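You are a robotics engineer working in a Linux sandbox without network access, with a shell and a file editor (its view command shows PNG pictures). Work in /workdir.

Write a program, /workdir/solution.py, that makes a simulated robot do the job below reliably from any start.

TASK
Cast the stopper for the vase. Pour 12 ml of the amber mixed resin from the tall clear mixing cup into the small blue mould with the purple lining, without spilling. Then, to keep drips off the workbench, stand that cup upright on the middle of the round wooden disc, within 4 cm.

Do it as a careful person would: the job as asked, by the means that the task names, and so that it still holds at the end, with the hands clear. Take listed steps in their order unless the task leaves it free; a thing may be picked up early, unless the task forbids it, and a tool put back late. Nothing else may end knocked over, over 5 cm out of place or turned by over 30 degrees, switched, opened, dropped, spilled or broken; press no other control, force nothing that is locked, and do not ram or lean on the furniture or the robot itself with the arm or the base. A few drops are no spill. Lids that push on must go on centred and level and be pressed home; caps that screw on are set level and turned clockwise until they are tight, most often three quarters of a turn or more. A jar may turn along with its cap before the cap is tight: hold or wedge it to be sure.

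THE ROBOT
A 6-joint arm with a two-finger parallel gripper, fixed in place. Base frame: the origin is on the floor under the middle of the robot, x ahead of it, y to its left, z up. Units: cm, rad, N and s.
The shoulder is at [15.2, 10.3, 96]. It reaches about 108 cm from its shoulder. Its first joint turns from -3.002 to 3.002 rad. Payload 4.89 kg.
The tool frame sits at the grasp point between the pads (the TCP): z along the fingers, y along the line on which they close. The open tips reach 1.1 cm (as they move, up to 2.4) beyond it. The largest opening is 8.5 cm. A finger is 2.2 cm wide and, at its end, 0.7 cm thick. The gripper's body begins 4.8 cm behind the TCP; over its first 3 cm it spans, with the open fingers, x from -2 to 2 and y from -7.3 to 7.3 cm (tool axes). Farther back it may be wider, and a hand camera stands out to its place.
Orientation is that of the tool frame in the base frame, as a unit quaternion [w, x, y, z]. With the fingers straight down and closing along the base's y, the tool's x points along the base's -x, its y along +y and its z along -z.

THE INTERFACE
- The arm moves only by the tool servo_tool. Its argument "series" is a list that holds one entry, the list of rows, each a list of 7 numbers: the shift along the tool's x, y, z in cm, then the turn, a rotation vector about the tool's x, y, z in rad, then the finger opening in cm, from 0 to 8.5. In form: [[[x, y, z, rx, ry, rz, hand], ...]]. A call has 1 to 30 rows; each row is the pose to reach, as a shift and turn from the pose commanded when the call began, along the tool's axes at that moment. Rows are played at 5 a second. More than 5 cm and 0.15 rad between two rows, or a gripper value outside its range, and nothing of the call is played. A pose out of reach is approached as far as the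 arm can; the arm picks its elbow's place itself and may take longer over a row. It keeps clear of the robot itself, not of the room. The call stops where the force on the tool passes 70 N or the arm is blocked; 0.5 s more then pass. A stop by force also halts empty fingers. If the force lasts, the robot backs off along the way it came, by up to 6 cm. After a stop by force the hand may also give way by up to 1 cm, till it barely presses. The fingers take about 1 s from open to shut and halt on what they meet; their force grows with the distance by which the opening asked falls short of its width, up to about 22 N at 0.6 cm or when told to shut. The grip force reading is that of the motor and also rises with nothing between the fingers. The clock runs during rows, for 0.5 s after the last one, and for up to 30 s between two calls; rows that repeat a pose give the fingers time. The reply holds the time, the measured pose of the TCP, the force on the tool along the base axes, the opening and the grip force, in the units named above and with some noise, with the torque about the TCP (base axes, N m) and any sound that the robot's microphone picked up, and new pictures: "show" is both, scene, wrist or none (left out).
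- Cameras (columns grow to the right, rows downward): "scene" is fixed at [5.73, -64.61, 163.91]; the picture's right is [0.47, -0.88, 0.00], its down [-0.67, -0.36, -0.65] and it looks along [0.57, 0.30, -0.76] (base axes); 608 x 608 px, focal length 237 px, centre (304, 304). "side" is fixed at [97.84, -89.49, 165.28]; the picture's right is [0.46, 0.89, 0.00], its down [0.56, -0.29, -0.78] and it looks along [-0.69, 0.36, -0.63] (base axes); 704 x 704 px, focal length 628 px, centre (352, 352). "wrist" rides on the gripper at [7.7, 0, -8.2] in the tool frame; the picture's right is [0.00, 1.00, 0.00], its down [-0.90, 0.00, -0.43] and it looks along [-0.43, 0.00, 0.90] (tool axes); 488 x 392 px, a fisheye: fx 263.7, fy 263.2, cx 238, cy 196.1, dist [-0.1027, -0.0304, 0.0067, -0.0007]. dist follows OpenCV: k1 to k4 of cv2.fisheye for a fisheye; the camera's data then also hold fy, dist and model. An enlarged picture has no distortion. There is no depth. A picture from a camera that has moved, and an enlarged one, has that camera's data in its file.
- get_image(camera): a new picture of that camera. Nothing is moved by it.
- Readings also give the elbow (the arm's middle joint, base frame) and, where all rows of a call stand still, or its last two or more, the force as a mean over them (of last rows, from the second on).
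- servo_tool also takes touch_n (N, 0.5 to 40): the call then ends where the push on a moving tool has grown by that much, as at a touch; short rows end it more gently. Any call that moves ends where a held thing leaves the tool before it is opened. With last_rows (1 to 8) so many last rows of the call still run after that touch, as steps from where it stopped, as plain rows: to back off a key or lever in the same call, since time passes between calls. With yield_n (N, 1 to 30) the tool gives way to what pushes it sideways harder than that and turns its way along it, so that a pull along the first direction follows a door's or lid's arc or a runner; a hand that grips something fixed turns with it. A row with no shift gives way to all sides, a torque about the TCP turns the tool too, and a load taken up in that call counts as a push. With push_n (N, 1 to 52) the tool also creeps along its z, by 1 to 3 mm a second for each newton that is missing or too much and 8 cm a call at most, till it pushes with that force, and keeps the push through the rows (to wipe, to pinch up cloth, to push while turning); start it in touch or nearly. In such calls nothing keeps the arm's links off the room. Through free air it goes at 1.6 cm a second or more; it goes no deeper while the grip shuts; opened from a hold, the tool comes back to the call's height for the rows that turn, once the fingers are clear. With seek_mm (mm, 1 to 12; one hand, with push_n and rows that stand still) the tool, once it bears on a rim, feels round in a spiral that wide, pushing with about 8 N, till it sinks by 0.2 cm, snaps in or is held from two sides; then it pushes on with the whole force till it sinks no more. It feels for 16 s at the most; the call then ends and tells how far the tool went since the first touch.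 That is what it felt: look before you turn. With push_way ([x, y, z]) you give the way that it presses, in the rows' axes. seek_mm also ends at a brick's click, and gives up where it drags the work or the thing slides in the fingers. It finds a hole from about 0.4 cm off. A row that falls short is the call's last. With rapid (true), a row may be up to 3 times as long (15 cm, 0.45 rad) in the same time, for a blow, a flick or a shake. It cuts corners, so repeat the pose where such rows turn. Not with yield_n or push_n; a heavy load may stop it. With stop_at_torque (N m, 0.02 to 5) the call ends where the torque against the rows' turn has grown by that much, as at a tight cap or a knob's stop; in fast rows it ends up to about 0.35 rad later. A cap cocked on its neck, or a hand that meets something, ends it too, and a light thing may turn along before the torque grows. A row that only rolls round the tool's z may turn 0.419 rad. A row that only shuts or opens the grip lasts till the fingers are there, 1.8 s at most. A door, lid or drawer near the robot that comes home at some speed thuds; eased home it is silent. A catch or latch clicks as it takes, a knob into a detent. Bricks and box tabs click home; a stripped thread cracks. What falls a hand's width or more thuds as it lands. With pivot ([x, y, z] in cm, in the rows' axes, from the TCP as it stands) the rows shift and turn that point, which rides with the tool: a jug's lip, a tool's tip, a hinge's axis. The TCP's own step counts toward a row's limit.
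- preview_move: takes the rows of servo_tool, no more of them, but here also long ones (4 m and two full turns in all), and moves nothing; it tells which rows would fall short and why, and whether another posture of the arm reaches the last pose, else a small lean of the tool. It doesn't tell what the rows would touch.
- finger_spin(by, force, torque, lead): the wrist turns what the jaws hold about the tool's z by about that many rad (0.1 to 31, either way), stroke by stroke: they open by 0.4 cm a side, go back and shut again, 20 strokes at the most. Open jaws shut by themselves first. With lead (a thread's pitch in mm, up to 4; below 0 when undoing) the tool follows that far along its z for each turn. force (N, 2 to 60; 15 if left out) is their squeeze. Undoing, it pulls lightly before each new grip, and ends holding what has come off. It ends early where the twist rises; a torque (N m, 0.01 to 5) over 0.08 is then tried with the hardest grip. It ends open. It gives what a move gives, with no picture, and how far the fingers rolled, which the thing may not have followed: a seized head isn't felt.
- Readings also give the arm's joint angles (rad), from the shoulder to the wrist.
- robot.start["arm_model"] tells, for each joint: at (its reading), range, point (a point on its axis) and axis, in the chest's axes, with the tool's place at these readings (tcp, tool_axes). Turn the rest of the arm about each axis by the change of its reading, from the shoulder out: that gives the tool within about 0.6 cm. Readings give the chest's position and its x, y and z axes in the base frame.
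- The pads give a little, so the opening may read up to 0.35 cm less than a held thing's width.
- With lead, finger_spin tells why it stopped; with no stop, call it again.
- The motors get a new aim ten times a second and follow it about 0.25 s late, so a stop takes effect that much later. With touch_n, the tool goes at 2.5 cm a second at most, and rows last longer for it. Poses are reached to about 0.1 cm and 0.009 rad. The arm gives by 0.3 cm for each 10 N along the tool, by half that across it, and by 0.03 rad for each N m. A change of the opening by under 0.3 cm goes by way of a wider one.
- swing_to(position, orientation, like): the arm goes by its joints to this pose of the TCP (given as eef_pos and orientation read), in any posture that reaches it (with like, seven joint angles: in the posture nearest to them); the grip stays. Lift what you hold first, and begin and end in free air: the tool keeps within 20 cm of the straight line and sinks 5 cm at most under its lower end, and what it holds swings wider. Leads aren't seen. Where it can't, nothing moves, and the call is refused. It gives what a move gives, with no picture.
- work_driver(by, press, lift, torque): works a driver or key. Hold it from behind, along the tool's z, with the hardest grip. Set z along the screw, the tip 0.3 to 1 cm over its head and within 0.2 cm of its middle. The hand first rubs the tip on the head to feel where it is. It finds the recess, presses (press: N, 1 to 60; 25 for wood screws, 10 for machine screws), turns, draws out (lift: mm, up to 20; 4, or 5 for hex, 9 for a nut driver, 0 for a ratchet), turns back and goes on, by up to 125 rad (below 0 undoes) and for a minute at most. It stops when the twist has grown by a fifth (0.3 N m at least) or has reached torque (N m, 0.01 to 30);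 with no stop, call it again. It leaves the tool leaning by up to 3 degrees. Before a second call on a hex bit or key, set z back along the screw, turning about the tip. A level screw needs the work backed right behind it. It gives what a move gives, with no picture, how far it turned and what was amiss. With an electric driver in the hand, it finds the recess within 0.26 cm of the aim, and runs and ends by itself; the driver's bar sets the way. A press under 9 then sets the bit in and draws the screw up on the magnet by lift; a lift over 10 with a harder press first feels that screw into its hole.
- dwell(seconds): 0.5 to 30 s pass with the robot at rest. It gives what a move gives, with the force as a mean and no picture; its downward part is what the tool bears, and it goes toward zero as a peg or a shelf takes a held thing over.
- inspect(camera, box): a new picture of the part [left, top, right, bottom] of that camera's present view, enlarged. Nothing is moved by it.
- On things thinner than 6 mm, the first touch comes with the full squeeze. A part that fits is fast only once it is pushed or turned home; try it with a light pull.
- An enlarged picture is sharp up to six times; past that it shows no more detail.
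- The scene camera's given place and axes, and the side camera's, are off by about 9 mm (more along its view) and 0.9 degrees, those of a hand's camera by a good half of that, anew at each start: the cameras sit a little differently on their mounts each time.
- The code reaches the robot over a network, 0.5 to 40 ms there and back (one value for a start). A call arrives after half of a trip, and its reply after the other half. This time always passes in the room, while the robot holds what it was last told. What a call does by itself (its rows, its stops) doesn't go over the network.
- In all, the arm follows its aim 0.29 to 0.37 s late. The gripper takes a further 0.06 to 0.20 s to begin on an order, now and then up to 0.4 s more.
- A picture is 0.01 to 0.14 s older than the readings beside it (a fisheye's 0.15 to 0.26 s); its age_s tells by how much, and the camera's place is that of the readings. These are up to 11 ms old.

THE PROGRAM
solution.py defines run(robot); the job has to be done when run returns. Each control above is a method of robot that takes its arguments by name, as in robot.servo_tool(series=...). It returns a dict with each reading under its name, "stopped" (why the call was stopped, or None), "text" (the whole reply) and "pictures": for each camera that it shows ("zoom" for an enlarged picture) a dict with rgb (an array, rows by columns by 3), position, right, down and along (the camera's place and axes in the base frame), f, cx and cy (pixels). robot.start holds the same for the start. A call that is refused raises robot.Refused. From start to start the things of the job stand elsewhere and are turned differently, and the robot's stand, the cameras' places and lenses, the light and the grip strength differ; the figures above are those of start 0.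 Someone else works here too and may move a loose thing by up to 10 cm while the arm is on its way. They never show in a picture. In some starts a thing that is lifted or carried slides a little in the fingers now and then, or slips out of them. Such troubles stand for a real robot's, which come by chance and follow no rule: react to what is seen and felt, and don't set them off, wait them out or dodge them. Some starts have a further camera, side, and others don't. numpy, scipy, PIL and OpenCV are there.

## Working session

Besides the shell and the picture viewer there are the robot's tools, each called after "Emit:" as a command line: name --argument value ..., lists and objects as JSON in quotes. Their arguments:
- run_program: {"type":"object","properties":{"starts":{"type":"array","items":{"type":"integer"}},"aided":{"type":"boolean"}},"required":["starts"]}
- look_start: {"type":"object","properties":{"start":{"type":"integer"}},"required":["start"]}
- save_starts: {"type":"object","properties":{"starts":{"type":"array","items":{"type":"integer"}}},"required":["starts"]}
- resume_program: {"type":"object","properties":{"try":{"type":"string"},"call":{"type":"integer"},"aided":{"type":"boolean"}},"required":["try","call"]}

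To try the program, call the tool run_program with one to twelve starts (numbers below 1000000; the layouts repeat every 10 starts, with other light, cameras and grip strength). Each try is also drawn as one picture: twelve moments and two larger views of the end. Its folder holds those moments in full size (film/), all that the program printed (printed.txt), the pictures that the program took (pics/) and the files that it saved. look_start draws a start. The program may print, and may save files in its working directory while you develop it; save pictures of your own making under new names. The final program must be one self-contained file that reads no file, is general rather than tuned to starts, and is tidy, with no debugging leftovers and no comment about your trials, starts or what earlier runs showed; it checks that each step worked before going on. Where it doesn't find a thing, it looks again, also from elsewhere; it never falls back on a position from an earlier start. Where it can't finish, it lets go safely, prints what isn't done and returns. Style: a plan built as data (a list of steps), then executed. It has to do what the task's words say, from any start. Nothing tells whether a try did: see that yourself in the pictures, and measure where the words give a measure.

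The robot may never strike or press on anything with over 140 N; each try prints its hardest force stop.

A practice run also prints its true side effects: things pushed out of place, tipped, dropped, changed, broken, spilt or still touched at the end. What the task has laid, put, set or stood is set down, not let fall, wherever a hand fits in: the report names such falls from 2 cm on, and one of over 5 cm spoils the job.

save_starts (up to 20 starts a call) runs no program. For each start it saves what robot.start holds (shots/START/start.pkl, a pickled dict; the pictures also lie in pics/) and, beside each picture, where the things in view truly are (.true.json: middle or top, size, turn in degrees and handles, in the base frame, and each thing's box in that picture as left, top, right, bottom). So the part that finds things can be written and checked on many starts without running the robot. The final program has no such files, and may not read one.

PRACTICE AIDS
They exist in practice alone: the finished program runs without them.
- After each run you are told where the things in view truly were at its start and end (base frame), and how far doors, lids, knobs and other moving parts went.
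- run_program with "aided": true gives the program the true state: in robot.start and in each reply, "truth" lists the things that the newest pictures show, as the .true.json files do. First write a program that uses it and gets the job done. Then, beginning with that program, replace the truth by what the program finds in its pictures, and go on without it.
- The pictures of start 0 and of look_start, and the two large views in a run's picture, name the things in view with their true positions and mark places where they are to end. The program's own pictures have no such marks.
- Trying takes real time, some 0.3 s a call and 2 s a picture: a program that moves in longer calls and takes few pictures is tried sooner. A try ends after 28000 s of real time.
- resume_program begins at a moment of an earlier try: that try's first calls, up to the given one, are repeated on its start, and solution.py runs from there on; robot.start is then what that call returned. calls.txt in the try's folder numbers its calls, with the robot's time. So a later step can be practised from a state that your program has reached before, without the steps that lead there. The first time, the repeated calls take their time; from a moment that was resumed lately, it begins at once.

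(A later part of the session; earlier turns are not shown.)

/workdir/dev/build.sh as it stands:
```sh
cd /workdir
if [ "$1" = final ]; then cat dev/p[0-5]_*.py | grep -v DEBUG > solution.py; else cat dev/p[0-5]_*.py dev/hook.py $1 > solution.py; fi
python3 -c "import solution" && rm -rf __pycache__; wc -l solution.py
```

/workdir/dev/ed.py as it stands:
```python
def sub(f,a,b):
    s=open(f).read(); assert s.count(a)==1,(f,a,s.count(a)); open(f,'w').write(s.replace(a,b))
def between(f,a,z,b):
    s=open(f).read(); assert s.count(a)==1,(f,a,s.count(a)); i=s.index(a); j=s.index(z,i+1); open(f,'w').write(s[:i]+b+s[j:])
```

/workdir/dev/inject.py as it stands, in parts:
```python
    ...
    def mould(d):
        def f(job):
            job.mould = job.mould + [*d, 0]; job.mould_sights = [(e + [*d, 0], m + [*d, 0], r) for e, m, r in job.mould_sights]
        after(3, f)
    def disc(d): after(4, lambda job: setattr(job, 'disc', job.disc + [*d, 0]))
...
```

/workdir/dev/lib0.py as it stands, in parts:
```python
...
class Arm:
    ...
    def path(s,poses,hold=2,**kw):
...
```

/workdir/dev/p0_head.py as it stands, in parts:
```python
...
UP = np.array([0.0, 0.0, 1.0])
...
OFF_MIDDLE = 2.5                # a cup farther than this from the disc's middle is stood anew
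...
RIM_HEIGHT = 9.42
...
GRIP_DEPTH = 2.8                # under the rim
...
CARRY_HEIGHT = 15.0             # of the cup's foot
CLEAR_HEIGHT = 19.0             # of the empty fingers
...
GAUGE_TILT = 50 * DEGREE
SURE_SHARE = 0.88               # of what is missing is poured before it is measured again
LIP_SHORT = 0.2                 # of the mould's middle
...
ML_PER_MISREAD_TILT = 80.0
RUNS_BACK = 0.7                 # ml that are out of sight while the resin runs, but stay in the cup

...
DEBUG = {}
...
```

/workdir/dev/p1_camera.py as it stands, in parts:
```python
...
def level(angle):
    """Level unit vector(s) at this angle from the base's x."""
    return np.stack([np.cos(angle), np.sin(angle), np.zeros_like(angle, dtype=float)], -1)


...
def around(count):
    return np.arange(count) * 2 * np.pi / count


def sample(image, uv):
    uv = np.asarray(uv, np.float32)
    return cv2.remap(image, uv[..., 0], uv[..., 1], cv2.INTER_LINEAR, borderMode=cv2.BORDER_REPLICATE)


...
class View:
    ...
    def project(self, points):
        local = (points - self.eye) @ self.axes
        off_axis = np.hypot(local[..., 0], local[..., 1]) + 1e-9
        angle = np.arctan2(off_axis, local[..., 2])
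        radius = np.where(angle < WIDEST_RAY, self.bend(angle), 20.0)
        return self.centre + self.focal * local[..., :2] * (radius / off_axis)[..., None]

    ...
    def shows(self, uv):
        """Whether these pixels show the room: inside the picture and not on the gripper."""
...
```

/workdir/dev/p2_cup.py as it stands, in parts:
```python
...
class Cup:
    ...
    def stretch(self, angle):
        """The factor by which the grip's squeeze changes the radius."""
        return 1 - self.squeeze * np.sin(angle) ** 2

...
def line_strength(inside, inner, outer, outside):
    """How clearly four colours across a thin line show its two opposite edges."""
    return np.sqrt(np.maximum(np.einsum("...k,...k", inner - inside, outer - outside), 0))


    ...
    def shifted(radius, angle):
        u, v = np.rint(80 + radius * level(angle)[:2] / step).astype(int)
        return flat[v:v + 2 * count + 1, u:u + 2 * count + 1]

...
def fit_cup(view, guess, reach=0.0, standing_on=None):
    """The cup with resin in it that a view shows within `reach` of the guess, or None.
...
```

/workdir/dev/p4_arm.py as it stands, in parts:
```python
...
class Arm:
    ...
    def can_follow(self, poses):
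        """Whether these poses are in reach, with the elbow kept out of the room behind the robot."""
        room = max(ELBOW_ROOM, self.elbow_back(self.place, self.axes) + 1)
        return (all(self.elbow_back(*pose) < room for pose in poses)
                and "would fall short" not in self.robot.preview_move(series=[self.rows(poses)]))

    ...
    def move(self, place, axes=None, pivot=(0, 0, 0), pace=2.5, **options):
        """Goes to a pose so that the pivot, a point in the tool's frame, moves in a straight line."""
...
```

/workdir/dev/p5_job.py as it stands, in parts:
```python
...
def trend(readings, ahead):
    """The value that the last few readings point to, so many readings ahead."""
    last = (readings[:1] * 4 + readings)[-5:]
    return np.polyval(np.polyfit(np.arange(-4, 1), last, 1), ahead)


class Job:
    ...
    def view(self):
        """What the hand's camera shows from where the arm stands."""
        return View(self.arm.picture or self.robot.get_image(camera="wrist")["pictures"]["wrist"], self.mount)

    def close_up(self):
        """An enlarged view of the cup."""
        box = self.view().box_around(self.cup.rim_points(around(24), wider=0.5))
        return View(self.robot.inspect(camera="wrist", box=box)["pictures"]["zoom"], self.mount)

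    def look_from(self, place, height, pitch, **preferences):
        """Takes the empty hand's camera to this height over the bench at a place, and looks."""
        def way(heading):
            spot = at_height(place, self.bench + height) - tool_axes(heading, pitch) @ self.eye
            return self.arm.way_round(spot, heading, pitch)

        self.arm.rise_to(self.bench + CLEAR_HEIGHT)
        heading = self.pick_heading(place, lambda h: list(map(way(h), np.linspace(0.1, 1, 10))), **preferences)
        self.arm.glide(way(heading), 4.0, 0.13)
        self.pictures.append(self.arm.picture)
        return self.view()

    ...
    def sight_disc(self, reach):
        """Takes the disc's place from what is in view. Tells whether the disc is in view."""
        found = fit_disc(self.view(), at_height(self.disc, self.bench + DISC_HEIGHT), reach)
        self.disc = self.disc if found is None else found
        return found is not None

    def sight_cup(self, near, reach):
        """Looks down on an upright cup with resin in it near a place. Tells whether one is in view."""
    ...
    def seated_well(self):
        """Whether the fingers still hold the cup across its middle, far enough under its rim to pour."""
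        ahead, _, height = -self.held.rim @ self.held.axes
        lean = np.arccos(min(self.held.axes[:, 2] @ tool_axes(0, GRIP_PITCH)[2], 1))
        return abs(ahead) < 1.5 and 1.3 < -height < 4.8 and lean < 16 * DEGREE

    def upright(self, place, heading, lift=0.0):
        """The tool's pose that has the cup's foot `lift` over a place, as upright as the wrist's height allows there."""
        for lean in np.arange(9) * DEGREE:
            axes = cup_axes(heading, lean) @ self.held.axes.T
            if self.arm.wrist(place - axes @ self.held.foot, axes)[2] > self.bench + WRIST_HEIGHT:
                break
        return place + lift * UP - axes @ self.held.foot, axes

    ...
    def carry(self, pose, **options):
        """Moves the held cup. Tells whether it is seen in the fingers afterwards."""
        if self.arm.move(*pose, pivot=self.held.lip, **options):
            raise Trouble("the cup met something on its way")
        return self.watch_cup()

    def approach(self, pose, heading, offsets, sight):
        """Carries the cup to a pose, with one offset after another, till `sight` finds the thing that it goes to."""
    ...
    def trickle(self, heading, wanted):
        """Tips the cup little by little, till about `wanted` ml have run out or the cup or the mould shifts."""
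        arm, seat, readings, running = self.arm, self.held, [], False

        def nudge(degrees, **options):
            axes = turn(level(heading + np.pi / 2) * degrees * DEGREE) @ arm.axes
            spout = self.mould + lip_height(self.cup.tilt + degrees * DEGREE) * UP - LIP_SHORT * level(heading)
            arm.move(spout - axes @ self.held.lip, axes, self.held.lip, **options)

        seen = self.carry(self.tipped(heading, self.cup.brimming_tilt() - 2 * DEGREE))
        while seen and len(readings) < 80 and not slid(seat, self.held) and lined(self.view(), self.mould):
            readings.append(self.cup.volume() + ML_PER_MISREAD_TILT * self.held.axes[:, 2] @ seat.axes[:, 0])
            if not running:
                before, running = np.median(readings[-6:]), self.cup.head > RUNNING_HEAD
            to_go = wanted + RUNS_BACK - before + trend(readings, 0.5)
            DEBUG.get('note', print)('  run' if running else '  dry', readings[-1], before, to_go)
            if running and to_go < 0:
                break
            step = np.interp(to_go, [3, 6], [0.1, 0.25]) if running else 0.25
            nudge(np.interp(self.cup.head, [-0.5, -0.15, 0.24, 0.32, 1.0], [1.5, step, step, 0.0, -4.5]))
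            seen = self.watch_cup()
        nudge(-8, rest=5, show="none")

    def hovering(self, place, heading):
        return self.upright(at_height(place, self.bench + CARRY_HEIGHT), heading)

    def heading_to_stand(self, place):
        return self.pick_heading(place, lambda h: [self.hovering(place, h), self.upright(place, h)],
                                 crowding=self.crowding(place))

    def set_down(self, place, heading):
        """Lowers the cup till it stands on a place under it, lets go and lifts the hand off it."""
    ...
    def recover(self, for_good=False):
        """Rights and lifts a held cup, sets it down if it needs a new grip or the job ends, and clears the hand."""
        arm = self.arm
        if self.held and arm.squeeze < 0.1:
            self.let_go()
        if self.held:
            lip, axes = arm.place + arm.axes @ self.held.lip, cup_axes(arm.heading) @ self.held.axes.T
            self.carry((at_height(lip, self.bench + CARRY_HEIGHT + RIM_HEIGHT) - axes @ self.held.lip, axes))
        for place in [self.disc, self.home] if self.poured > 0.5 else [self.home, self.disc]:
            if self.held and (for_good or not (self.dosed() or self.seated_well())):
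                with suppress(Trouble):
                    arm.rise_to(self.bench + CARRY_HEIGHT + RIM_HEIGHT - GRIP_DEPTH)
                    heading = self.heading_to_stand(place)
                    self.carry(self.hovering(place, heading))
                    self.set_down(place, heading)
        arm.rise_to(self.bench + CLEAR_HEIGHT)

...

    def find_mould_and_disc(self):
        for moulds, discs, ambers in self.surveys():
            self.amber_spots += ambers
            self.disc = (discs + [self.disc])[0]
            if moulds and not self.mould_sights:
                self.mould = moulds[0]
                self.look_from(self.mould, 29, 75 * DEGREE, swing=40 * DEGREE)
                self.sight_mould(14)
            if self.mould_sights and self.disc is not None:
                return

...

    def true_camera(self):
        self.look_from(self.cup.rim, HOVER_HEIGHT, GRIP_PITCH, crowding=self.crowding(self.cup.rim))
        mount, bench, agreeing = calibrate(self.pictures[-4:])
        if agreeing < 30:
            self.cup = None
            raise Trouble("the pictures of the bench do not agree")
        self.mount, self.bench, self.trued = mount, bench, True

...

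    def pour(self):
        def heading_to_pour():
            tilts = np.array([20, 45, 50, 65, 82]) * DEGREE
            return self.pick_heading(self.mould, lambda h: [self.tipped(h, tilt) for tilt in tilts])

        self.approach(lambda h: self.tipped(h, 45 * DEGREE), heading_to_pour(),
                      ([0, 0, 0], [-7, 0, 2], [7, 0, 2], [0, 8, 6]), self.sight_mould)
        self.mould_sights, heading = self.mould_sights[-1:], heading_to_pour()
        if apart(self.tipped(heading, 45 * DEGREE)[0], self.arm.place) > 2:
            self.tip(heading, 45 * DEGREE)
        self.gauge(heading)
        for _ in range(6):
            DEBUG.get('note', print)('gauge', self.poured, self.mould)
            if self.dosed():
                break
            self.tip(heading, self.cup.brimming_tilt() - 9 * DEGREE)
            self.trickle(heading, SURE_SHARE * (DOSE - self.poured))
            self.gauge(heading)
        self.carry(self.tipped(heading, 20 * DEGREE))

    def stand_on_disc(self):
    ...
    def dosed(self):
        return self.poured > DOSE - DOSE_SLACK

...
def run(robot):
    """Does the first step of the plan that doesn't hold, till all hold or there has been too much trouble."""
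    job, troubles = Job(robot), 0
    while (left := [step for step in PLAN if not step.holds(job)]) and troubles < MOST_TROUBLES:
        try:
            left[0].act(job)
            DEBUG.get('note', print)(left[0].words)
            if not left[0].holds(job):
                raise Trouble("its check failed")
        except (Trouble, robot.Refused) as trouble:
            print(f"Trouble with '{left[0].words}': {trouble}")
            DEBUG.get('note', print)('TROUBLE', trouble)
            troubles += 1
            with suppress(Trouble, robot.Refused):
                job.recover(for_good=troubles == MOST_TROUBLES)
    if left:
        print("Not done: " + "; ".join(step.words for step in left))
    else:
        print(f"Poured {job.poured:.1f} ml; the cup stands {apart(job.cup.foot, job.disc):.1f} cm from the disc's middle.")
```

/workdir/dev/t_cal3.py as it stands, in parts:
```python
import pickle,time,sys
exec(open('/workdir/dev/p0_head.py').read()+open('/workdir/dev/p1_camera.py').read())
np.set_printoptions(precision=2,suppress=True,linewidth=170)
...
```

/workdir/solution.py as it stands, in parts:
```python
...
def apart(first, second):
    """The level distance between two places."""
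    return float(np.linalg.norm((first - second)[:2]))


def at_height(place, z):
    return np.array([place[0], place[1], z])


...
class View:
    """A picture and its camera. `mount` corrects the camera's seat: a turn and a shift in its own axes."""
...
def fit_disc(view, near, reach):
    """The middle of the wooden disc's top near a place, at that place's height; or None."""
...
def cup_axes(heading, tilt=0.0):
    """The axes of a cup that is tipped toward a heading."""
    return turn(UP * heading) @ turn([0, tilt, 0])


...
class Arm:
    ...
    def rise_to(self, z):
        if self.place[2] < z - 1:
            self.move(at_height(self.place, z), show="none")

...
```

```bash
cd /workdir && cat dev/p2_cup.py dev/p3_find.py; cat dev/hook.py dev/ed.py
```

```text
# ---------------------------------------------------------------- the cup and its resin

@dataclass
class Cup:
    """The cup: the centre of its rim, its axes (z out of the mouth, y across the grip) and the resin's height."""
    rim: np.ndarray
    axes: np.ndarray
    surface: float = 0.0
    squeeze: float = 0.0

    @property
    def tilt(self):
        return float(np.arccos(np.clip(self.axes[2, 2], -1, 1)))

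    @property
    def lip(self):
        """The point of the rim over which the cup pours."""
        return self.rim + self.axes[:, 0] * RIM_RADIUS

    @property
    def head(self):
        """How high the resin stands over the rim's lowest point."""
        return self.surface - self.rim[2] + RIM_RADIUS * np.sin(self.tilt)

    @property
    def foot(self):
        return self.rim - self.axes[:, 2] * RIM_HEIGHT

    def stretch(self, angle):
        """The factor by which the grip's squeeze changes the radius."""
        return 1 - self.squeeze * np.sin(angle) ** 2

    def rim_points(self, angle, wider=0.0):
        radius = RIM_RADIUS * self.stretch(angle) + wider
        return self.rim + (level(angle) * radius[..., None]) @ self.axes.T

    def off_rim(self, view, uv):
        """How far outside the rim these pixels lie, in its plane."""
        eye, rays = (view.eye - self.rim) @ self.axes, view.rays(uv) @ self.axes
        x, y, _ = (eye - rays * (eye[2] / rays[:, 2:])).T
        return np.hypot(x, y) - RIM_RADIUS * self.stretch(np.arctan2(y, x))

    def off_shore(self, view, uv):
        """How far beyond the cup's wall or floor these pixels lie, on the resin's surface."""
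        x, y, z = ((view.on_level(uv, self.surface) - self.rim) @ self.axes).T
        wall = (MOUTH_RADIUS + CUP_TAPER * z) * self.stretch(np.arctan2(y, x))
        return np.maximum(np.hypot(x, y) - wall, -z - CUP_DEPTH)

    def volume(self, surface=None):
        """The ml that lie under a level surface at this height."""
        surface = self.surface if surface is None else surface
        slices = 600
        depth = (np.arange(slices) + 0.5) * CUP_DEPTH / slices
        radius = MOUTH_RADIUS - CUP_TAPER * depth
        above_axis = surface - self.rim[2] + depth * np.cos(self.tilt)
        chord = np.clip(above_axis / max(np.sin(self.tilt), 0.01) / radius, -1, 1)
        area = radius ** 2 * (np.arccos(-chord) + chord * np.sqrt(1 - chord ** 2))
        return float(area.mean() * CUP_DEPTH)

    def holding(self, ml):
        return replace(self, surface=brentq(lambda z: self.volume(z) - ml, self.rim[2] - 15, self.rim[2] + 15))

    def brimming_tilt(self):
        """The tilt at which the resin reaches the lip."""
        ml = self.volume()
        return brentq(lambda tilt: replace(self, axes=turn([0, tilt, 0])).holding(ml).head, 0.1, 1.55)


def slid(cup, other):
    """Whether two seats of the cup in the fingers differ by more than its creep and the pictures' doubt."""
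    return np.linalg.norm(cup.rim - other.rim) > 0.3 or np.linalg.norm(cup.foot - other.foot) > 0.65


def amber(rgb, bluest=0.2):
    """Pixels with the deep amber of resin that is seen through the cup's mouth."""
    red, green, blue = np.moveaxis(cv2.GaussianBlur(rgb, (0, 0), 0.8), -1, 0)
    return (red > 50) & (blue < bluest * red) & (green > 0.46 * red) & (green < (0.6 + bluest) * red)


def line_strength(inside, inner, outer, outside):
    """How clearly four colours across a thin line show its two opposite edges."""
    return np.sqrt(np.maximum(np.einsum("...k,...k", inner - inside, outer - outside), 0))


def seek_rim(view, cup, reach):
    """The cup, moved to where a thin ring shows best within `reach` cm."""
    step, angles = 0.06, around(72)
    count = int(reach / step)
    ticks = np.arange(-count - 80, count + 81) * step
    plane = cup.rim + ticks[None, :, None] * cup.axes[:, 0] + ticks[:, None, None] * cup.axes[:, 1]
    flat = cv2.GaussianBlur(sample(view.rgb, view.project(plane)), (0, 0), 0.7)

    def shifted(radius, angle):
        u, v = np.rint(80 + radius * level(angle)[:2] / step).astype(int)
        return flat[v:v + 2 * count + 1, u:u + 2 * count + 1]

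    def ring(radius):
        strengths = (line_strength(*(shifted(radius * cup.stretch(angle) + side, angle) for side in (-0.18, 0, 0, 0.18)))
                     for angle in angles)
        return sum(strength / (strength + 15) for strength in strengths)

    sizes = np.arange(0.86, 1.16, 0.02)
    scores = np.array([ring(size * RIM_RADIUS) for size in sizes])
    size, row, col = np.unravel_index(scores.argmax(), scores.shape)
    return replace(cup, rim=view.eye + (plane[80 + row, 80 + col] - view.eye) / sizes[size])


def rim_pixels(view, cup, reach):
    """Pixels on the rim's line near where this cup has it."""
    angles, offsets = around(RIM_SAMPLES), np.arange(-reach, reach + 0.01, 0.02)
    colours = [np.mean([sample(view.rgb, view.project(cup.rim_points(angles[:, None] + along, offsets + side)))
                        for along in (-0.017, 0, 0.017)], axis=0) for side in (-0.15, -0.04, 0.04, 0.15)]
    offset, score = row_peaks(ndimage.gaussian_filter1d(line_strength(*colours), 1.5, axis=1), offsets)
    good = (score > 4) & (np.abs(offset) < reach - 0.03)
    return view.project(cup.rim_points(angles[good], offset[good]))


def shore_pixels(view, cup):
    """Pixels on the outline of the resin inside the rim, without the notches that glints cut into it."""
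    mouth = np.zeros(view.rgb.shape[:2], np.uint8)
    cv2.fillPoly(mouth, [np.rint(view.project(cup.rim_points(around(60), wider=-0.2))).astype(np.int32)], 1)
    red, _, blue = view.rgb[mouth & amber(view.rgb, 0.25) > 0].sum(0)
    pool = cv2.morphologyEx(mouth & amber(view.rgb, blue / (red + 1) + 0.17), cv2.MORPH_OPEN, np.ones((3, 3), np.uint8))
    outline = max(cv2.findContours(pool, cv2.RETR_EXTERNAL, cv2.CHAIN_APPROX_NONE)[0], key=cv2.contourArea, default=[])
    if len(outline) < 30:
        return np.zeros((0, 2))
    cv2.fillConvexPoly(pool, cv2.convexHull(outline), 1)
    inset = cv2.distanceTransform(pool, cv2.DIST_L2, 3)[outline[:, 0, 1], outline[:, 0, 0]]
    line = ndimage.gaussian_filter1d(outline[:, 0].astype(float), 3.0, axis=0, mode="wrap")
    outward = unit(np.roll(line, -1, 0) - np.roll(line, 1, 0) + 1e-9)[:, ::-1] * [-1, 1]
    offsets = np.arange(-4, 5.01, 0.25)
    depth = sample(view.rgb[..., 0] - 2 * view.rgb[..., 2], line[:, None] + outward[:, None] * offsets[:, None])
    offset, fall = row_peaks(-ndimage.gaussian_filter1d(depth, 3.0, axis=1, order=1), offsets)
    shore = line + outward * offset[:, None]
    return shore[(fall > 2) & (inset < 1 + len(line) / 150) & (cup.off_rim(view, shore) < -0.4)][::2]


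def fit_cup(view, guess, reach=0.0, standing_on=None):
    """The cup with resin in it that a view shows within `reach` of the guess, or None.

    With `standing_on`, the height of what bears it, the cup is taken to be upright there.
    """
    first = seek_rim(view, guess, reach) if reach else guess
    spread = np.array([1.0, 1.0, 1.0, 0.1, 0.1, 1.0, 0.01])
    if standing_on is not None:
        first = replace(first, rim=view.on_level(view.project(first.rim), standing_on + RIM_HEIGHT))
        spread = np.array([1.0, 1.0, 0.03, 0.001, 0.001, 1.0, 0.0002])
    first = first.holding(max(guess.volume(), 5.0))
    pixel = np.linalg.norm(first.rim - view.eye) / view.focal[0]

    def moved(change):
        return Cup(first.rim + change[:3], first.axes @ turn([change[3], change[4], 0]),
                   first.surface + change[5], first.squeeze + change[6])

    def misses(change):
        cup = moved(change)
        return cup.off_rim(view, rim) / pixel, cup.off_shore(view, shore) / slope

    def weighed(change, rim_scale, shore_scale):
        off_rim, off_shore = misses(change)
        return np.concatenate([off_rim / rim_scale, off_shore / shore_scale, change / spread])

    change = np.zeros(7)
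    for band, loss in ((0.3, "soft_l1"), (0.3, "cauchy"), (0.16, "cauchy")):
        cup = moved(change)
        rim, shore = rim_pixels(view, cup, band), shore_pixels(view, cup)
        if len(rim) < 0.3 * RIM_SAMPLES or len(shore) < 15:
            return None
        slope = np.hypot(*(cup.off_shore(view, shore + step) - cup.off_shore(view, shore) for step in np.eye(2)))
        slope = np.maximum(slope, 0.2 * pixel)
        for _ in range(2):
            off_rim, off_shore = (np.median(np.abs(miss)) for miss in misses(change))
            change = least_squares(weighed, change, args=(0.2 + 1.5 * off_rim, 0.2 + 4 * off_shore),
                                   loss=loss, x_scale=spread, max_nfev=12).x
    off_rim, off_shore = map(np.abs, misses(change))
    on_rim, on_shore = (off_rim < 0.3 + 0.03 / pixel).sum() / RIM_SAMPLES, np.mean(off_shore < 0.8 + 0.05 / pixel)
    DEBUG.update(rim=rim, shore=shore, q=(on_rim, on_shore, np.median(off_rim), np.median(off_shore)), cup=moved(change))
    return moved(change) if on_rim > 0.3 and on_shore > 0.7 else None


# ---------------------------------------------------------------- finding things

def round_kernel(radius):
    ticks = np.arange(-int(radius), int(radius) + 1)
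    return (np.hypot(*np.meshgrid(ticks, ticks)) <= radius).astype(np.float32)


def share(mask, radius):
    """The share of the mask within this many pixels of each pixel."""
    kernel = round_kernel(radius)
    return cv2.filter2D(mask.astype(np.float32), -1, kernel / kernel.sum(), borderType=cv2.BORDER_CONSTANT)


def peaks(score, grid, least, window):
    """The grid's points at which the score peaks over `least`, the best first."""
    found = (score > least) & (score == ndimage.maximum_filter(score, window))
    spots = []
    for spot in grid[found][np.argsort(-score[found])][:200]:
        if all(apart(spot, other) > 2 for other in spots):
            spots.append(spot)
    return spots


def fit_circle(points, middle, radius, scale):
    """The middle and the radius of the circle through most of these points, and how many lie on it."""
    def misses(circle):
        return np.linalg.norm(points[:, :2] - circle[:2], axis=1) - circle[2]

    if len(points) < 3:
        return middle, radius, 0
    circle = least_squares(misses, [middle[0], middle[1], radius], loss="cauchy", f_scale=scale).x
    return np.append(circle[:2], middle[2]), circle[2], int((np.abs(misses(circle)) < 2 * scale).sum())


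def lining(rgb):
    """Pixels with the purple of the mould's lining, and those as dark as its hollow."""
    red, green, blue = np.moveaxis(cv2.GaussianBlur(rgb, (0, 0), 0.7), -1, 0)
    purple = (green < 0.8 * np.minimum(red, blue) - 3) & (red > 0.5 * blue) & (red < 1.6 * blue)
    return purple, (green < 26) & (red < 70) & (blue < red + 32)


def lined(view, top):
    """Whether the view shows the lining's purple round this middle."""
    ring = top + level(around(36))[None] * 0.87 * MOULD_RADIUS
    return sample(lining(view.rgb)[0].astype(np.float32), view.project(ring)).mean() > 0.4


def mould_spots(view, grid):
    """Places on a level grid where the view shows a mould-sized purple top round a dark or amber hollow."""
    radius = MOULD_RADIUS / (grid[0, 1, 0] - grid[0, 0, 0])
    masks = np.dstack([*lining(view.rgb), amber(view.rgb), view.rgb[..., 1] > 75])
    flat, seen = view.from_above(grid, masks.astype(np.float32))
    purple, dark, resin, light = np.moveaxis(flat * seen[..., None], -1, 0)
    top = np.maximum.reduce([purple, dark, resin])
    score = 2 * share(top, radius) - 2.25 * share(top, 1.5 * radius)
    likely = (share(purple, radius) > 0.2) & (share(dark + resin, radius / 2) > 0.3) & (share(light, 2 * radius) > 0.25)
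    return peaks(score * likely, grid, 0.4, int(radius))


def fit_mould(view, near, reach):
    """The middle of the mould's top near a place, at that place's height, and how wide it looks there; or None."""
    purple, dark = lining(view.rgb)
    top = cv2.GaussianBlur((purple | dark).astype(np.float32), (0, 0), 0.7)
    angles, radii = around(72), np.arange(0.65, 1.4, 0.015) * MOULD_RADIUS
    for spot in mould_spots(view, level_grid(near, reach + 2 * MOULD_RADIUS, 0.2, near[2])):
        spokes = sample(top, view.project(spot + level(angles)[:, None] * radii[:, None]))
        spokes = np.maximum.accumulate(spokes[:, ::-1], axis=1)
        blur = 1.7 * np.linalg.norm(spot - view.eye) / view.focal[0]
        edge = radii[0] + spokes.sum(1) * (radii[1] - radii[0]) + blur
        middle, radius, count = fit_circle(spot + level(angles) * edge[:, None], spot, MOULD_RADIUS, 0.12)
        if count > 0.6 * len(angles) and abs(radius / MOULD_RADIUS - 1) < 0.2:
            return middle, radius
    return None


def resin_spots(view, grid):
    """Places on a level grid where the view shows a patch as wide as the cup's floor, more amber than the wood round it."""
    step = grid[0, 1, 0] - grid[0, 0, 0]
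    top, seen = view.from_above(grid)
    red, green, blue = np.moveaxis(top + 1, -1, 0)
    warm = (green > 0.5 * red) & (green < 0.95 * red) & (blue < green) & (red > 50) & seen
    depth = (1.5 - (1.5 * green + blue) / red) * warm
    wood = share(depth, 7 / step) / (share(warm, 7 / step) + 0.15)
    return peaks(share((depth - wood) * warm, 2.2 / step), grid, 0.12, int(4 / step))


def fit_disc(view, near, reach):
    """The middle of the wooden disc's top near a place, at that place's height; or None."""
    step, angles = 0.25, around(120)
    grid = level_grid(near, reach + DISC_RADIUS + 1, step, near[2])
    top, seen = view.from_above(grid)
    shade = cv2.GaussianBlur(np.log(top + 20), (0, 0), 1.0)
    slopes = np.stack([cv2.Sobel(shade, -1, 1, 0), cv2.Sobel(shade, -1, 0, 1)]) / 8
    xx, yy, xy = ((slopes[i] * slopes[j]).sum(-1) * seen for i, j in ((0, 0), (1, 1), (0, 1)))
    strength = xx + yy + 0.02 ** 2
    ticks = np.arange(-DISC_RADIUS - 1, DISC_RADIUS + 1.01, step)
    x, y = np.meshgrid(ticks, ticks)
    ring = np.exp(-0.5 * ((np.hypot(x, y) - DISC_RADIUS) / 0.25) ** 2)
    bearing = 2 * np.arctan2(y, x)
    score = (cv2.filter2D((xx - yy) / strength, -1, ring * np.cos(bearing), borderType=cv2.BORDER_CONSTANT)
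             + cv2.filter2D(2 * xy / strength, -1, ring * np.sin(bearing), borderType=cv2.BORDER_CONSTANT)) / ring.sum()
    radii, inside = DISC_RADIUS + np.arange(-0.8, 0.81, 0.05), DISC_RADIUS - np.arange(0.9, 2.2, 0.15)
    for spot in peaks(score, grid, 0.2, 20)[:6]:
        uv = view.project(spot + level(angles)[:, None] * radii[:, None])
        rise = ndimage.gaussian_filter1d(sample(np.log(view.rgb + 20), uv), 2.5, axis=1, order=1)
        edge, _ = row_peaks(np.linalg.norm(rise, axis=2) - 0.3 * rise.sum(2), radii)
        border, shown = sample(view.rgb, view.project(spot + level(angles)[:, None] * inside[:, None])), view.shows(uv).all(1)
        even = np.abs(np.log((border + 20) / (np.median(border[shown], axis=(0, 1)) + 20))).max(2) < 0.2
        plain = shown & ((even & wooden(border)).mean(1) > 0.8)
        middle, radius, count = fit_circle((spot + level(angles) * edge[:, None])[plain], spot, DISC_RADIUS, 0.12)
        DEBUG.setdefault('dq', []).append((round(radius, 1), count, int(shown.sum())))
        if count > max(0.28 * len(angles), 0.6 * shown.sum()) and abs(radius - DISC_RADIUS) < 0.7:
            return middle
    return None




import pickle
class Logged:
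    def __init__(s, robot):
        s.r = robot; s.start = robot.start; s.Refused = robot.Refused; s.log = [('start', '', {}, robot.start)]; s.tag = ''; s.clock = 0
    def __getattr__(s, name):
        def call(**kw):
            o = getattr(s.r, name)(**kw); s.log.append((name, s.tag, kw, o)); s.clock = o.get('clock', s.clock); return o
        return call
_run, _init = run, Job.__init__
def run(robot):
    R = Logged(robot); F = open('log.txt', 'w'); cups = []; J = []
    np.set_printoptions(precision=2, suppress=True)
    Job.__init__ = lambda s, r: (J.append(s), _init(s, r))[1]
    def note(tag, *more):
        job = J[0]; c = job.cup; cups.append((tag, len(R.log) - 1, c and dict(c.__dict__)))
        print(tag, '#%d' % (len(R.log) - 1), R.clock, job.arm.width, 'tilt %.2f V %.2f head %.3f' % (c.tilt / DEGREE, c.volume(), c.head) if c else '',
              'arm %.2f' % (np.arctan2(-job.arm.axes[2, 2], job.arm.axes[2, 0]) / DEGREE - 45),
              job.held.rim if job.held else c.rim if c else '', *[np.round(m, 2) if not isinstance(m, (Exception, bool, str)) else m for m in more], file=F, flush=True)
    DEBUG['note'] = note
    try:
        _run(R)
    finally:
        pickle.dump(dict(log=R.log, cups=cups, mount=J[0].mount, bench=J[0].bench, mould=J[0].mould), open('log.pkl', 'wb'))
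def sub(f,a,b):
    s=open(f).read(); assert s.count(a)==1,(f,a,s.count(a)); open(f,'w').write(s.replace(a,b))
def between(f,a,z,b):
    s=open(f).read(); assert s.count(a)==1,(f,a,s.count(a)); i=s.index(a); j=s.index(z,i+1); open(f,'w').write(s[:i]+b+s[j:])
```

```bash
cd /workdir && cat dev/lg.py dev/t_disc.py dev/inject.py; ls; ls -d */ | head -30
```

```text
import sys,re,glob
for d in sys.argv[1:]:
  for f in sorted(glob.glob(f'/workdir/runs/{d}*/log.txt')):
    print('==',f.split('/')[-2]); run=[]
    for l in open(f):
        if l.startswith('  '):
            t=l.split(); run.append((t[0],t[-3],t[-2],t[-1],t[9],t[11])); continue
        if run:
            print('    ml',' '.join(('*' if r[0]=='run' and (i==0 or run[i-1][0]=='dry') else '')+'%.1f'%float(r[1]) for i,r in enumerate(run)),'| before',run[-1][2],'togo',run[-1][3],'maxhead',max(float(r[4]) for r in run),'arm',run[-1][5]); run=[]
        if not re.match('find|true',l): print(l.rstrip()[:230])
    print('>>',open(f.replace('log.txt','printed.txt')).read().strip()[-200:].split('\n')[-1])
import sys, pickle, glob, numpy as np, cv2, os
sys.path.insert(0,'/workdir')
import solution as S
DISC={0:(31.2,-82.6),1:(24.7,-79.9),2:(98.7,12.0),3:(25.7,-88.4),4:(26.9,-80.5),5:(95.2,10.7),6:(29.8,-81.6),7:(26.8,-83.1),8:(99.9,14.6),9:(20.1,-89.1)}
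if not os.path.exists('dev/discs.pkl'):
    data=[]
    for d in sorted(glob.glob('runs/01[3-9]*/log.pkl')):
        L=pickle.load(open(d,'rb')); d=d[:-8]
        for i,(n,_,kw,o) in enumerate(L['log']):
            p=o.get('pictures',{}).get('wrist'); t=np.array([*DISC[int(d[-1])],91.8])
            if p is not None and o.get('width',9)<8 and o['eef_pos'][2]>108 and S.apart(np.array(o['eef_pos']),t)<21 and i>40: data.append((d,i,p,L['mount'],t))
    pickle.dump(data,open('dev/discs.pkl','wb'))
data=pickle.load(open('dev/discs.pkl','rb')); ims=[]; ok=0
for d,i,p,m,t in data:
    v=S.View(p,m); S.DEBUG['dq']=[]; f=S.fit_disc(v,t,16); ok+=f is not None
    if f is None or S.apart(f,t)>0.6: print(d,i,'off %.0f'%S.apart(v.eye,t),None if f is None else round(S.apart(f,t),2),[(float(a),b,c) for a,b,c in S.DEBUG['dq']][:2])
    if f is None: ims.append(np.ascontiguousarray(p['rgb'][...,::-1]))
print(ok,len(data))
ims=(ims[-6:]+[np.zeros((392,488,3),np.uint8)]*6)[:6]
cv2.imwrite('pics/a.png',np.vstack([np.hstack(ims[i:i+3]) for i in (0,3)]))

_run2 = run
def run(robot):
    TRUE={0:(24.9,-56.7),1:(28.3,-53.0),2:(73.1,29.3),3:(25.5,-59.0),4:(21.7,-59.2),5:(64.1,28.1),6:(33.5,-54.1),7:(29.9,-53.4),8:(71.0,25.6),9:(24.1,-56.1)}
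    T = robot.start['truth']; T = T if isinstance(T, list) else sum(T.values(), [])
    cups = [t['centre'] for t in T if t.get('name', '') == 'mixing cup']
    n = min(TRUE, key=lambda k: min(np.hypot(c[0]-TRUE[k][0], c[1]-TRUE[k][1]) for c in cups))
    print('FAULT', n)
    def after(k, f):
        act = PLAN[k].act; done = []
        def g(job):
            act(job)
            if not done: done.append(1); f(job)
        PLAN[k].act = g
    def cup(d):
        def f(job):
            job.cup = replace(job.cup, rim=job.cup.rim + [*d, 0]); job.amber_spots = [s + [*d, 0] for s in job.amber_spots]
        after(2, f)
    def mould(d):
        def f(job):
            job.mould = job.mould + [*d, 0]; job.mould_sights = [(e + [*d, 0], m + [*d, 0], r) for e, m, r in job.mould_sights]
        after(3, f)
    def disc(d): after(4, lambda job: setattr(job, 'disc', job.disc + [*d, 0]))
    def regrip(when):
        sw, lg, st = Job.seated_well, Job.let_go, []
        Job.seated_well = lambda s: sw(s) and not (when(s) and not st)
        Job.let_go = lambda s: (st.append(1), lg(s))[1]
    if n in (0, 2, 5): robot.start['pictures'].pop('side')
    if n == 0: cup((7, 7)); mould((0, -10)); disc((-10, 0))
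    if n == 1: cup((0, -10)); mould((10, 0)); disc((0, 10))
    if n == 2: cup((-10, 0)); mould((0, 10)); disc((-7, 7))
    if n == 4: cup((10, 0)); mould((-10, 0)); disc((0, -10))
    if n == 8: cup((2, 2)); mould((-2, 2)); disc((-3, 0))
    if n == 6: cup((1, 1)); mould((0, 10)); disc((7, 7))
    if n == 3:
        carry, st = Job.carry, []
        def c(s, pose, **o):
            r = carry(s, pose, **o)
            if not st:
                st.append(1); a = s.arm; a.set_fingers(OPEN); a.move(a.place + 6 * UP); a.set_fingers(GRIP_OPENING); raise Trouble('slipped out')
            return r
        Job.carry = c
    if n == 5: regrip(lambda s: True)
    if n == 7:
        sm = Job.sight_mould
        Job.sight_mould = lambda s, r: not s.held and sm(s, r)
    if n == 9:
        tr = Job.trickle
        Job.trickle = lambda s, h, w: tr(s, h, min(w, 7))
        regrip(lambda s: s.poured > 1)
    _run2(robot)
dev
pics
runs
shots
solution.py
start0
dev/
pics/
runs/
shots/
start0/
```

```bash
cd /workdir && cp -r dev dev_bak_018 2>/dev/null; rm -f dev_bak_018/*.pkl; mv dev_bak_018 dev/bak018
python3 - <<'E'
import sys; sys.path.insert(0,'dev')
from ed import *
f='dev/p5_job.py'
sub(f,'''    last = (readings[:1] * 4 + readings)[-5:]
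    return np.polyval(np.polyfit(np.arange(-4, 1), last, 1), ahead)''','''    last = (readings[:1] * 6 + readings)[-7:]
    return np.polyval(np.polyfit(np.arange(-6, 1), last, 1), ahead)''')
sub(f,"np.median(readings[-6:])","np.mean(readings)")
between(f,"        if self.held:\n            lip, axes","        arm.rise_to(self.bench + CLEAR_HEIGHT)\n\n    # ----",'''        keep = self.held and not for_good and (self.dosed() or self.seated_well())
        if self.held:
            lip, axes = arm.place + arm.axes @ self.held.lip, cup_axes(arm.heading) @ self.held.axes.T
            self.carry((at_height(lip, self.bench + CARRY_HEIGHT + RIM_HEIGHT) - axes @ self.held.lip, axes))
        for place in [self.disc, self.home] if self.poured > 0.5 else [self.home, self.disc]:
            if self.held and not keep:
                with suppress(Trouble):
                    arm.rise_to(self.bench + CARRY_HEIGHT + RIM_HEIGHT - GRIP_DEPTH)
                    heading = self.heading_to_stand(place)
                    self.carry(self.hovering(place, heading))
                    self.set_down(place, heading)
''')
f0='dev/p0_head.py'
sub(f0,"SURE_SHARE = 0.88 ","SURE_SHARE = 0.92 ")
sub(f0,"RUNS_BACK = 0.7  ","RUNS_BACK = 0.45 ")
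E
rm -f dev/discs.pkl; cat > dev/t_disc2.py <<'E'
import sys, pickle, glob, numpy as np, cv2, os
sys.path.insert(0,'/workdir')
import solution as S
data=pickle.load(open('dev/discs.pkl','rb'))
rows=[]
for d,i,p,m,t in data:
    v=S.View(p,m); S.DEBUG['dq']=[]; f=S.fit_disc(v,t,16)
    rows.append((S.apart(v.eye,t),f is not None,d[5:],i,None if f is None else round(S.apart(f,t),2),[(float(a),b,c) for a,b,c in S.DEBUG['dq']][:2]))
for r in sorted(rows,key=lambda r:r[0]): print('%.1f'%r[0],*r[1:])
E
python3 dev/t_disc.py | tail -1; python3 dev/t_disc2.py | awk '$1>6'
```

```text
63 112
8.9 False 017_start62 70 None [(11.2, 19, 80), (10.8, 15, 64)]
9.7 False 017_start66 61 None [(11.1, 10, 86), (11.2, 18, 71)]
10.0 True 017_start61 73 0.02 [(10.9, 60, 94)]
10.0 False 017_start60 69 None [(13.0, 34, 99), (10.9, 48, 101)]
10.0 False 017_start60 68 None [(12.1, 29, 99), (10.9, 48, 101)]
10.3 False 017_start64 97 None [(11.2, 33, 92), (11.9, 14, 103)]
12.4 True 017_start64 99 0.07 [(10.9, 63, 100)]
15.2 True 018_start5074 90 0.02 [(10.9, 84, 120)]
15.3 True 017_start66 63 0.05 [(10.9, 81, 101)]
15.4 True 017_start63 78 0.07 [(10.9, 89, 120)]
15.5 True 018_start654325 80 0.1 [(10.9, 90, 120)]
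15.5 True 015_start34 91 0.04 [(10.9, 87, 120)]
15.8 True 017_start65 84 0.09 [(10.9, 85, 120)]
15.8 True 015_start47 59 0.08 [(10.9, 83, 120)]
15.9 True 013_start29 67 0.15 [(10.8, 80, 120)]
15.9 True 015_start40 61 0.1 [(10.9, 89, 120)]
16.0 True 015_start45 59 0.1 [(10.9, 89, 120)]
16.1 True 015_start46 60 0.16 [(10.9, 87, 120)]
16.4 True 017_start62 72 0.19 [(10.8, 83, 103)]
16.5 True 014_start36 56 0.14 [(10.9, 79, 120)]
16.6 True 015_start43 61 0.12 [(10.9, 100, 120)]
16.6 True 018_start123454 98 0.11 [(10.9, 75, 120)]
16.8 True 014_start38 59 0.16 [(10.9, 89, 120)]
16.8 True 018_start9078 86 0.11 [(10.9, 99, 120)]
17.0 True 018_start7076 80 0.16 [(10.9, 83, 120)]
17.1 True 014_start37 60 0.08 [(10.9, 77, 120)]
17.8 True 014_start30 61 0.17 [(10.9, 83, 120)]
17.9 True 018_start2071 88 0.04 [(11.0, 65, 68)]
17.9 True 018_start2071 89 0.04 [(11.0, 66, 68)]
18.0 True 018_start2071 87 0.5 [(11.0, 70, 85)]
18.4 True 015_start41 59 0.05 [(10.9, 85, 93)]
19.0 True 018_start8077 135 0.1 [(10.9, 58, 88)]
20.4 False 018_start8077 133 None [(10.9, 49, 88), (10.3, 11, 95)]
20.7 False 017_start60 72 None [(10.9, 64, 107), (11.1, 22, 82)]
```

```bash
cd /workdir && python3 - <<'E'
import sys; sys.path.insert(0,'dev')
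from ed import *
f='dev/p5_job.py'
between(f,"    def stand_on_disc(self):","    def dosed(self):",'''    def stand_on_disc(self):
        """Looks at the disc past the cup, stands the cup on it, and looks at both again as the hand withdraws."""
        arm, heading = self.arm, self.heading_to_stand(self.disc)
        self.approach(lambda h: self.hovering(self.disc, h), heading,
                      ([-16, 0, 0], [0, 0, 0], [-8, 16, 6], [-8, -16, 6]), self.sight_disc)
        for _ in range(3):
            if apart(self.cup.foot, self.disc) < OFF_MIDDLE:
                break
            heading = self.heading_to_stand(self.disc)
            self.carry(self.hovering(self.disc, heading))
            self.sight_disc(12)
        self.set_down(self.disc, heading)
        if self.sight_cup(self.disc, 6):
            self.cup = fit_cup(self.close_up(), self.cup, standing_on=self.disc[2]) or self.cup
        clear = (arm.place + 9 * UP - back * level(heading) for back in (14, 7))
        arm.move(next((place for place in clear if arm.can_follow([(place, arm.axes)])), arm.place + 9 * UP))
        self.sight_disc(12)

''')
E
sh dev/build.sh; awk 'length>120 {print FILENAME": "FNR": "length}' dev/p*.py
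```

```text
1147 solution.py
dev/p2_cup.py: 98: 121
dev/p2_cup.py: 177: 121
dev/p3_find.py: 77: 124
dev/p3_find.py: 107: 126
dev/p5_job.py: 180: 121
dev/p5_job.py: 269: 135
dev/p5_job.py: 445: 123
```

```bash
cd /workdir && python3 - <<'E'
import sys; sys.path.insert(0,'dev')
from ed import *
sub('dev/p2_cup.py','''        strengths = (line_strength(*(shifted(radius * cup.stretch(angle) + side, angle) for side in (-0.18, 0, 0, 0.18)))
                     for angle in angles)
''','''        strengths = (line_strength(*(shifted(radius * cup.stretch(angle) + side, angle) for side in sides))
                     for angle in angles)
''')
sub('dev/p2_cup.py',"step, angles = 0.06, around(72)","step, angles, sides = 0.06, around(72), (-0.18, 0, 0, 0.18)")
sub('dev/p3_find.py','''"""Places on a level grid where the view shows a patch as wide as the cup's floor, more amber than the wood round it."""''','''"""Places on a level grid where the view shows a cup-sized patch that is more amber than the wood round it."""''')
sub('dev/p3_find.py','''        border, shown = sample(view.rgb, view.project(spot + level(angles)[:, None] * inside[:, None])), view.shows(uv).all(1)
''','''        border = sample(view.rgb, view.project(spot + level(angles)[:, None] * inside[:, None]))
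        shown = view.shows(uv).all(1)
''')
f='dev/p5_job.py'
sub(f,'''over a place, as upright as the wrist's height allows there."""''','''over a place, as upright as the wrist's height allows."""''')
sub(f,'''        print(f"Poured {job.poured:.1f} ml; the cup stands {apart(job.cup.foot, job.disc):.1f} cm from the disc's middle.")''',
'''        off_middle = apart(job.cup.foot, job.disc)
        print(f"Poured {job.poured:.1f} ml; the cup stands {off_middle:.1f} cm from the disc's middle.")''')
sub(f,'''    def find_mould_and_disc(self):
''','''    def find_mould_and_disc(self):
        """Surveys the bench till both are found, with a close look at the mould."""
''')
sub(f,'''    def true_camera(self):
''','''    def true_camera(self):
        """Works out how the hand's camera sits from the last pictures of the bench."""
''')
sub(f,'''    def pour(self):
''','''    def pour(self):
        """Brings the cup's lip over the mould, then pours and measures by turns till the dose has run out."""
''')
E
sh dev/build.sh; awk 'length>120 {print FILENAME": "FNR": "length}' dev/p*.py
```

```text
1152 solution.py
dev/p2_cup.py: 177: 121
dev/p5_job.py: 269: 135
```

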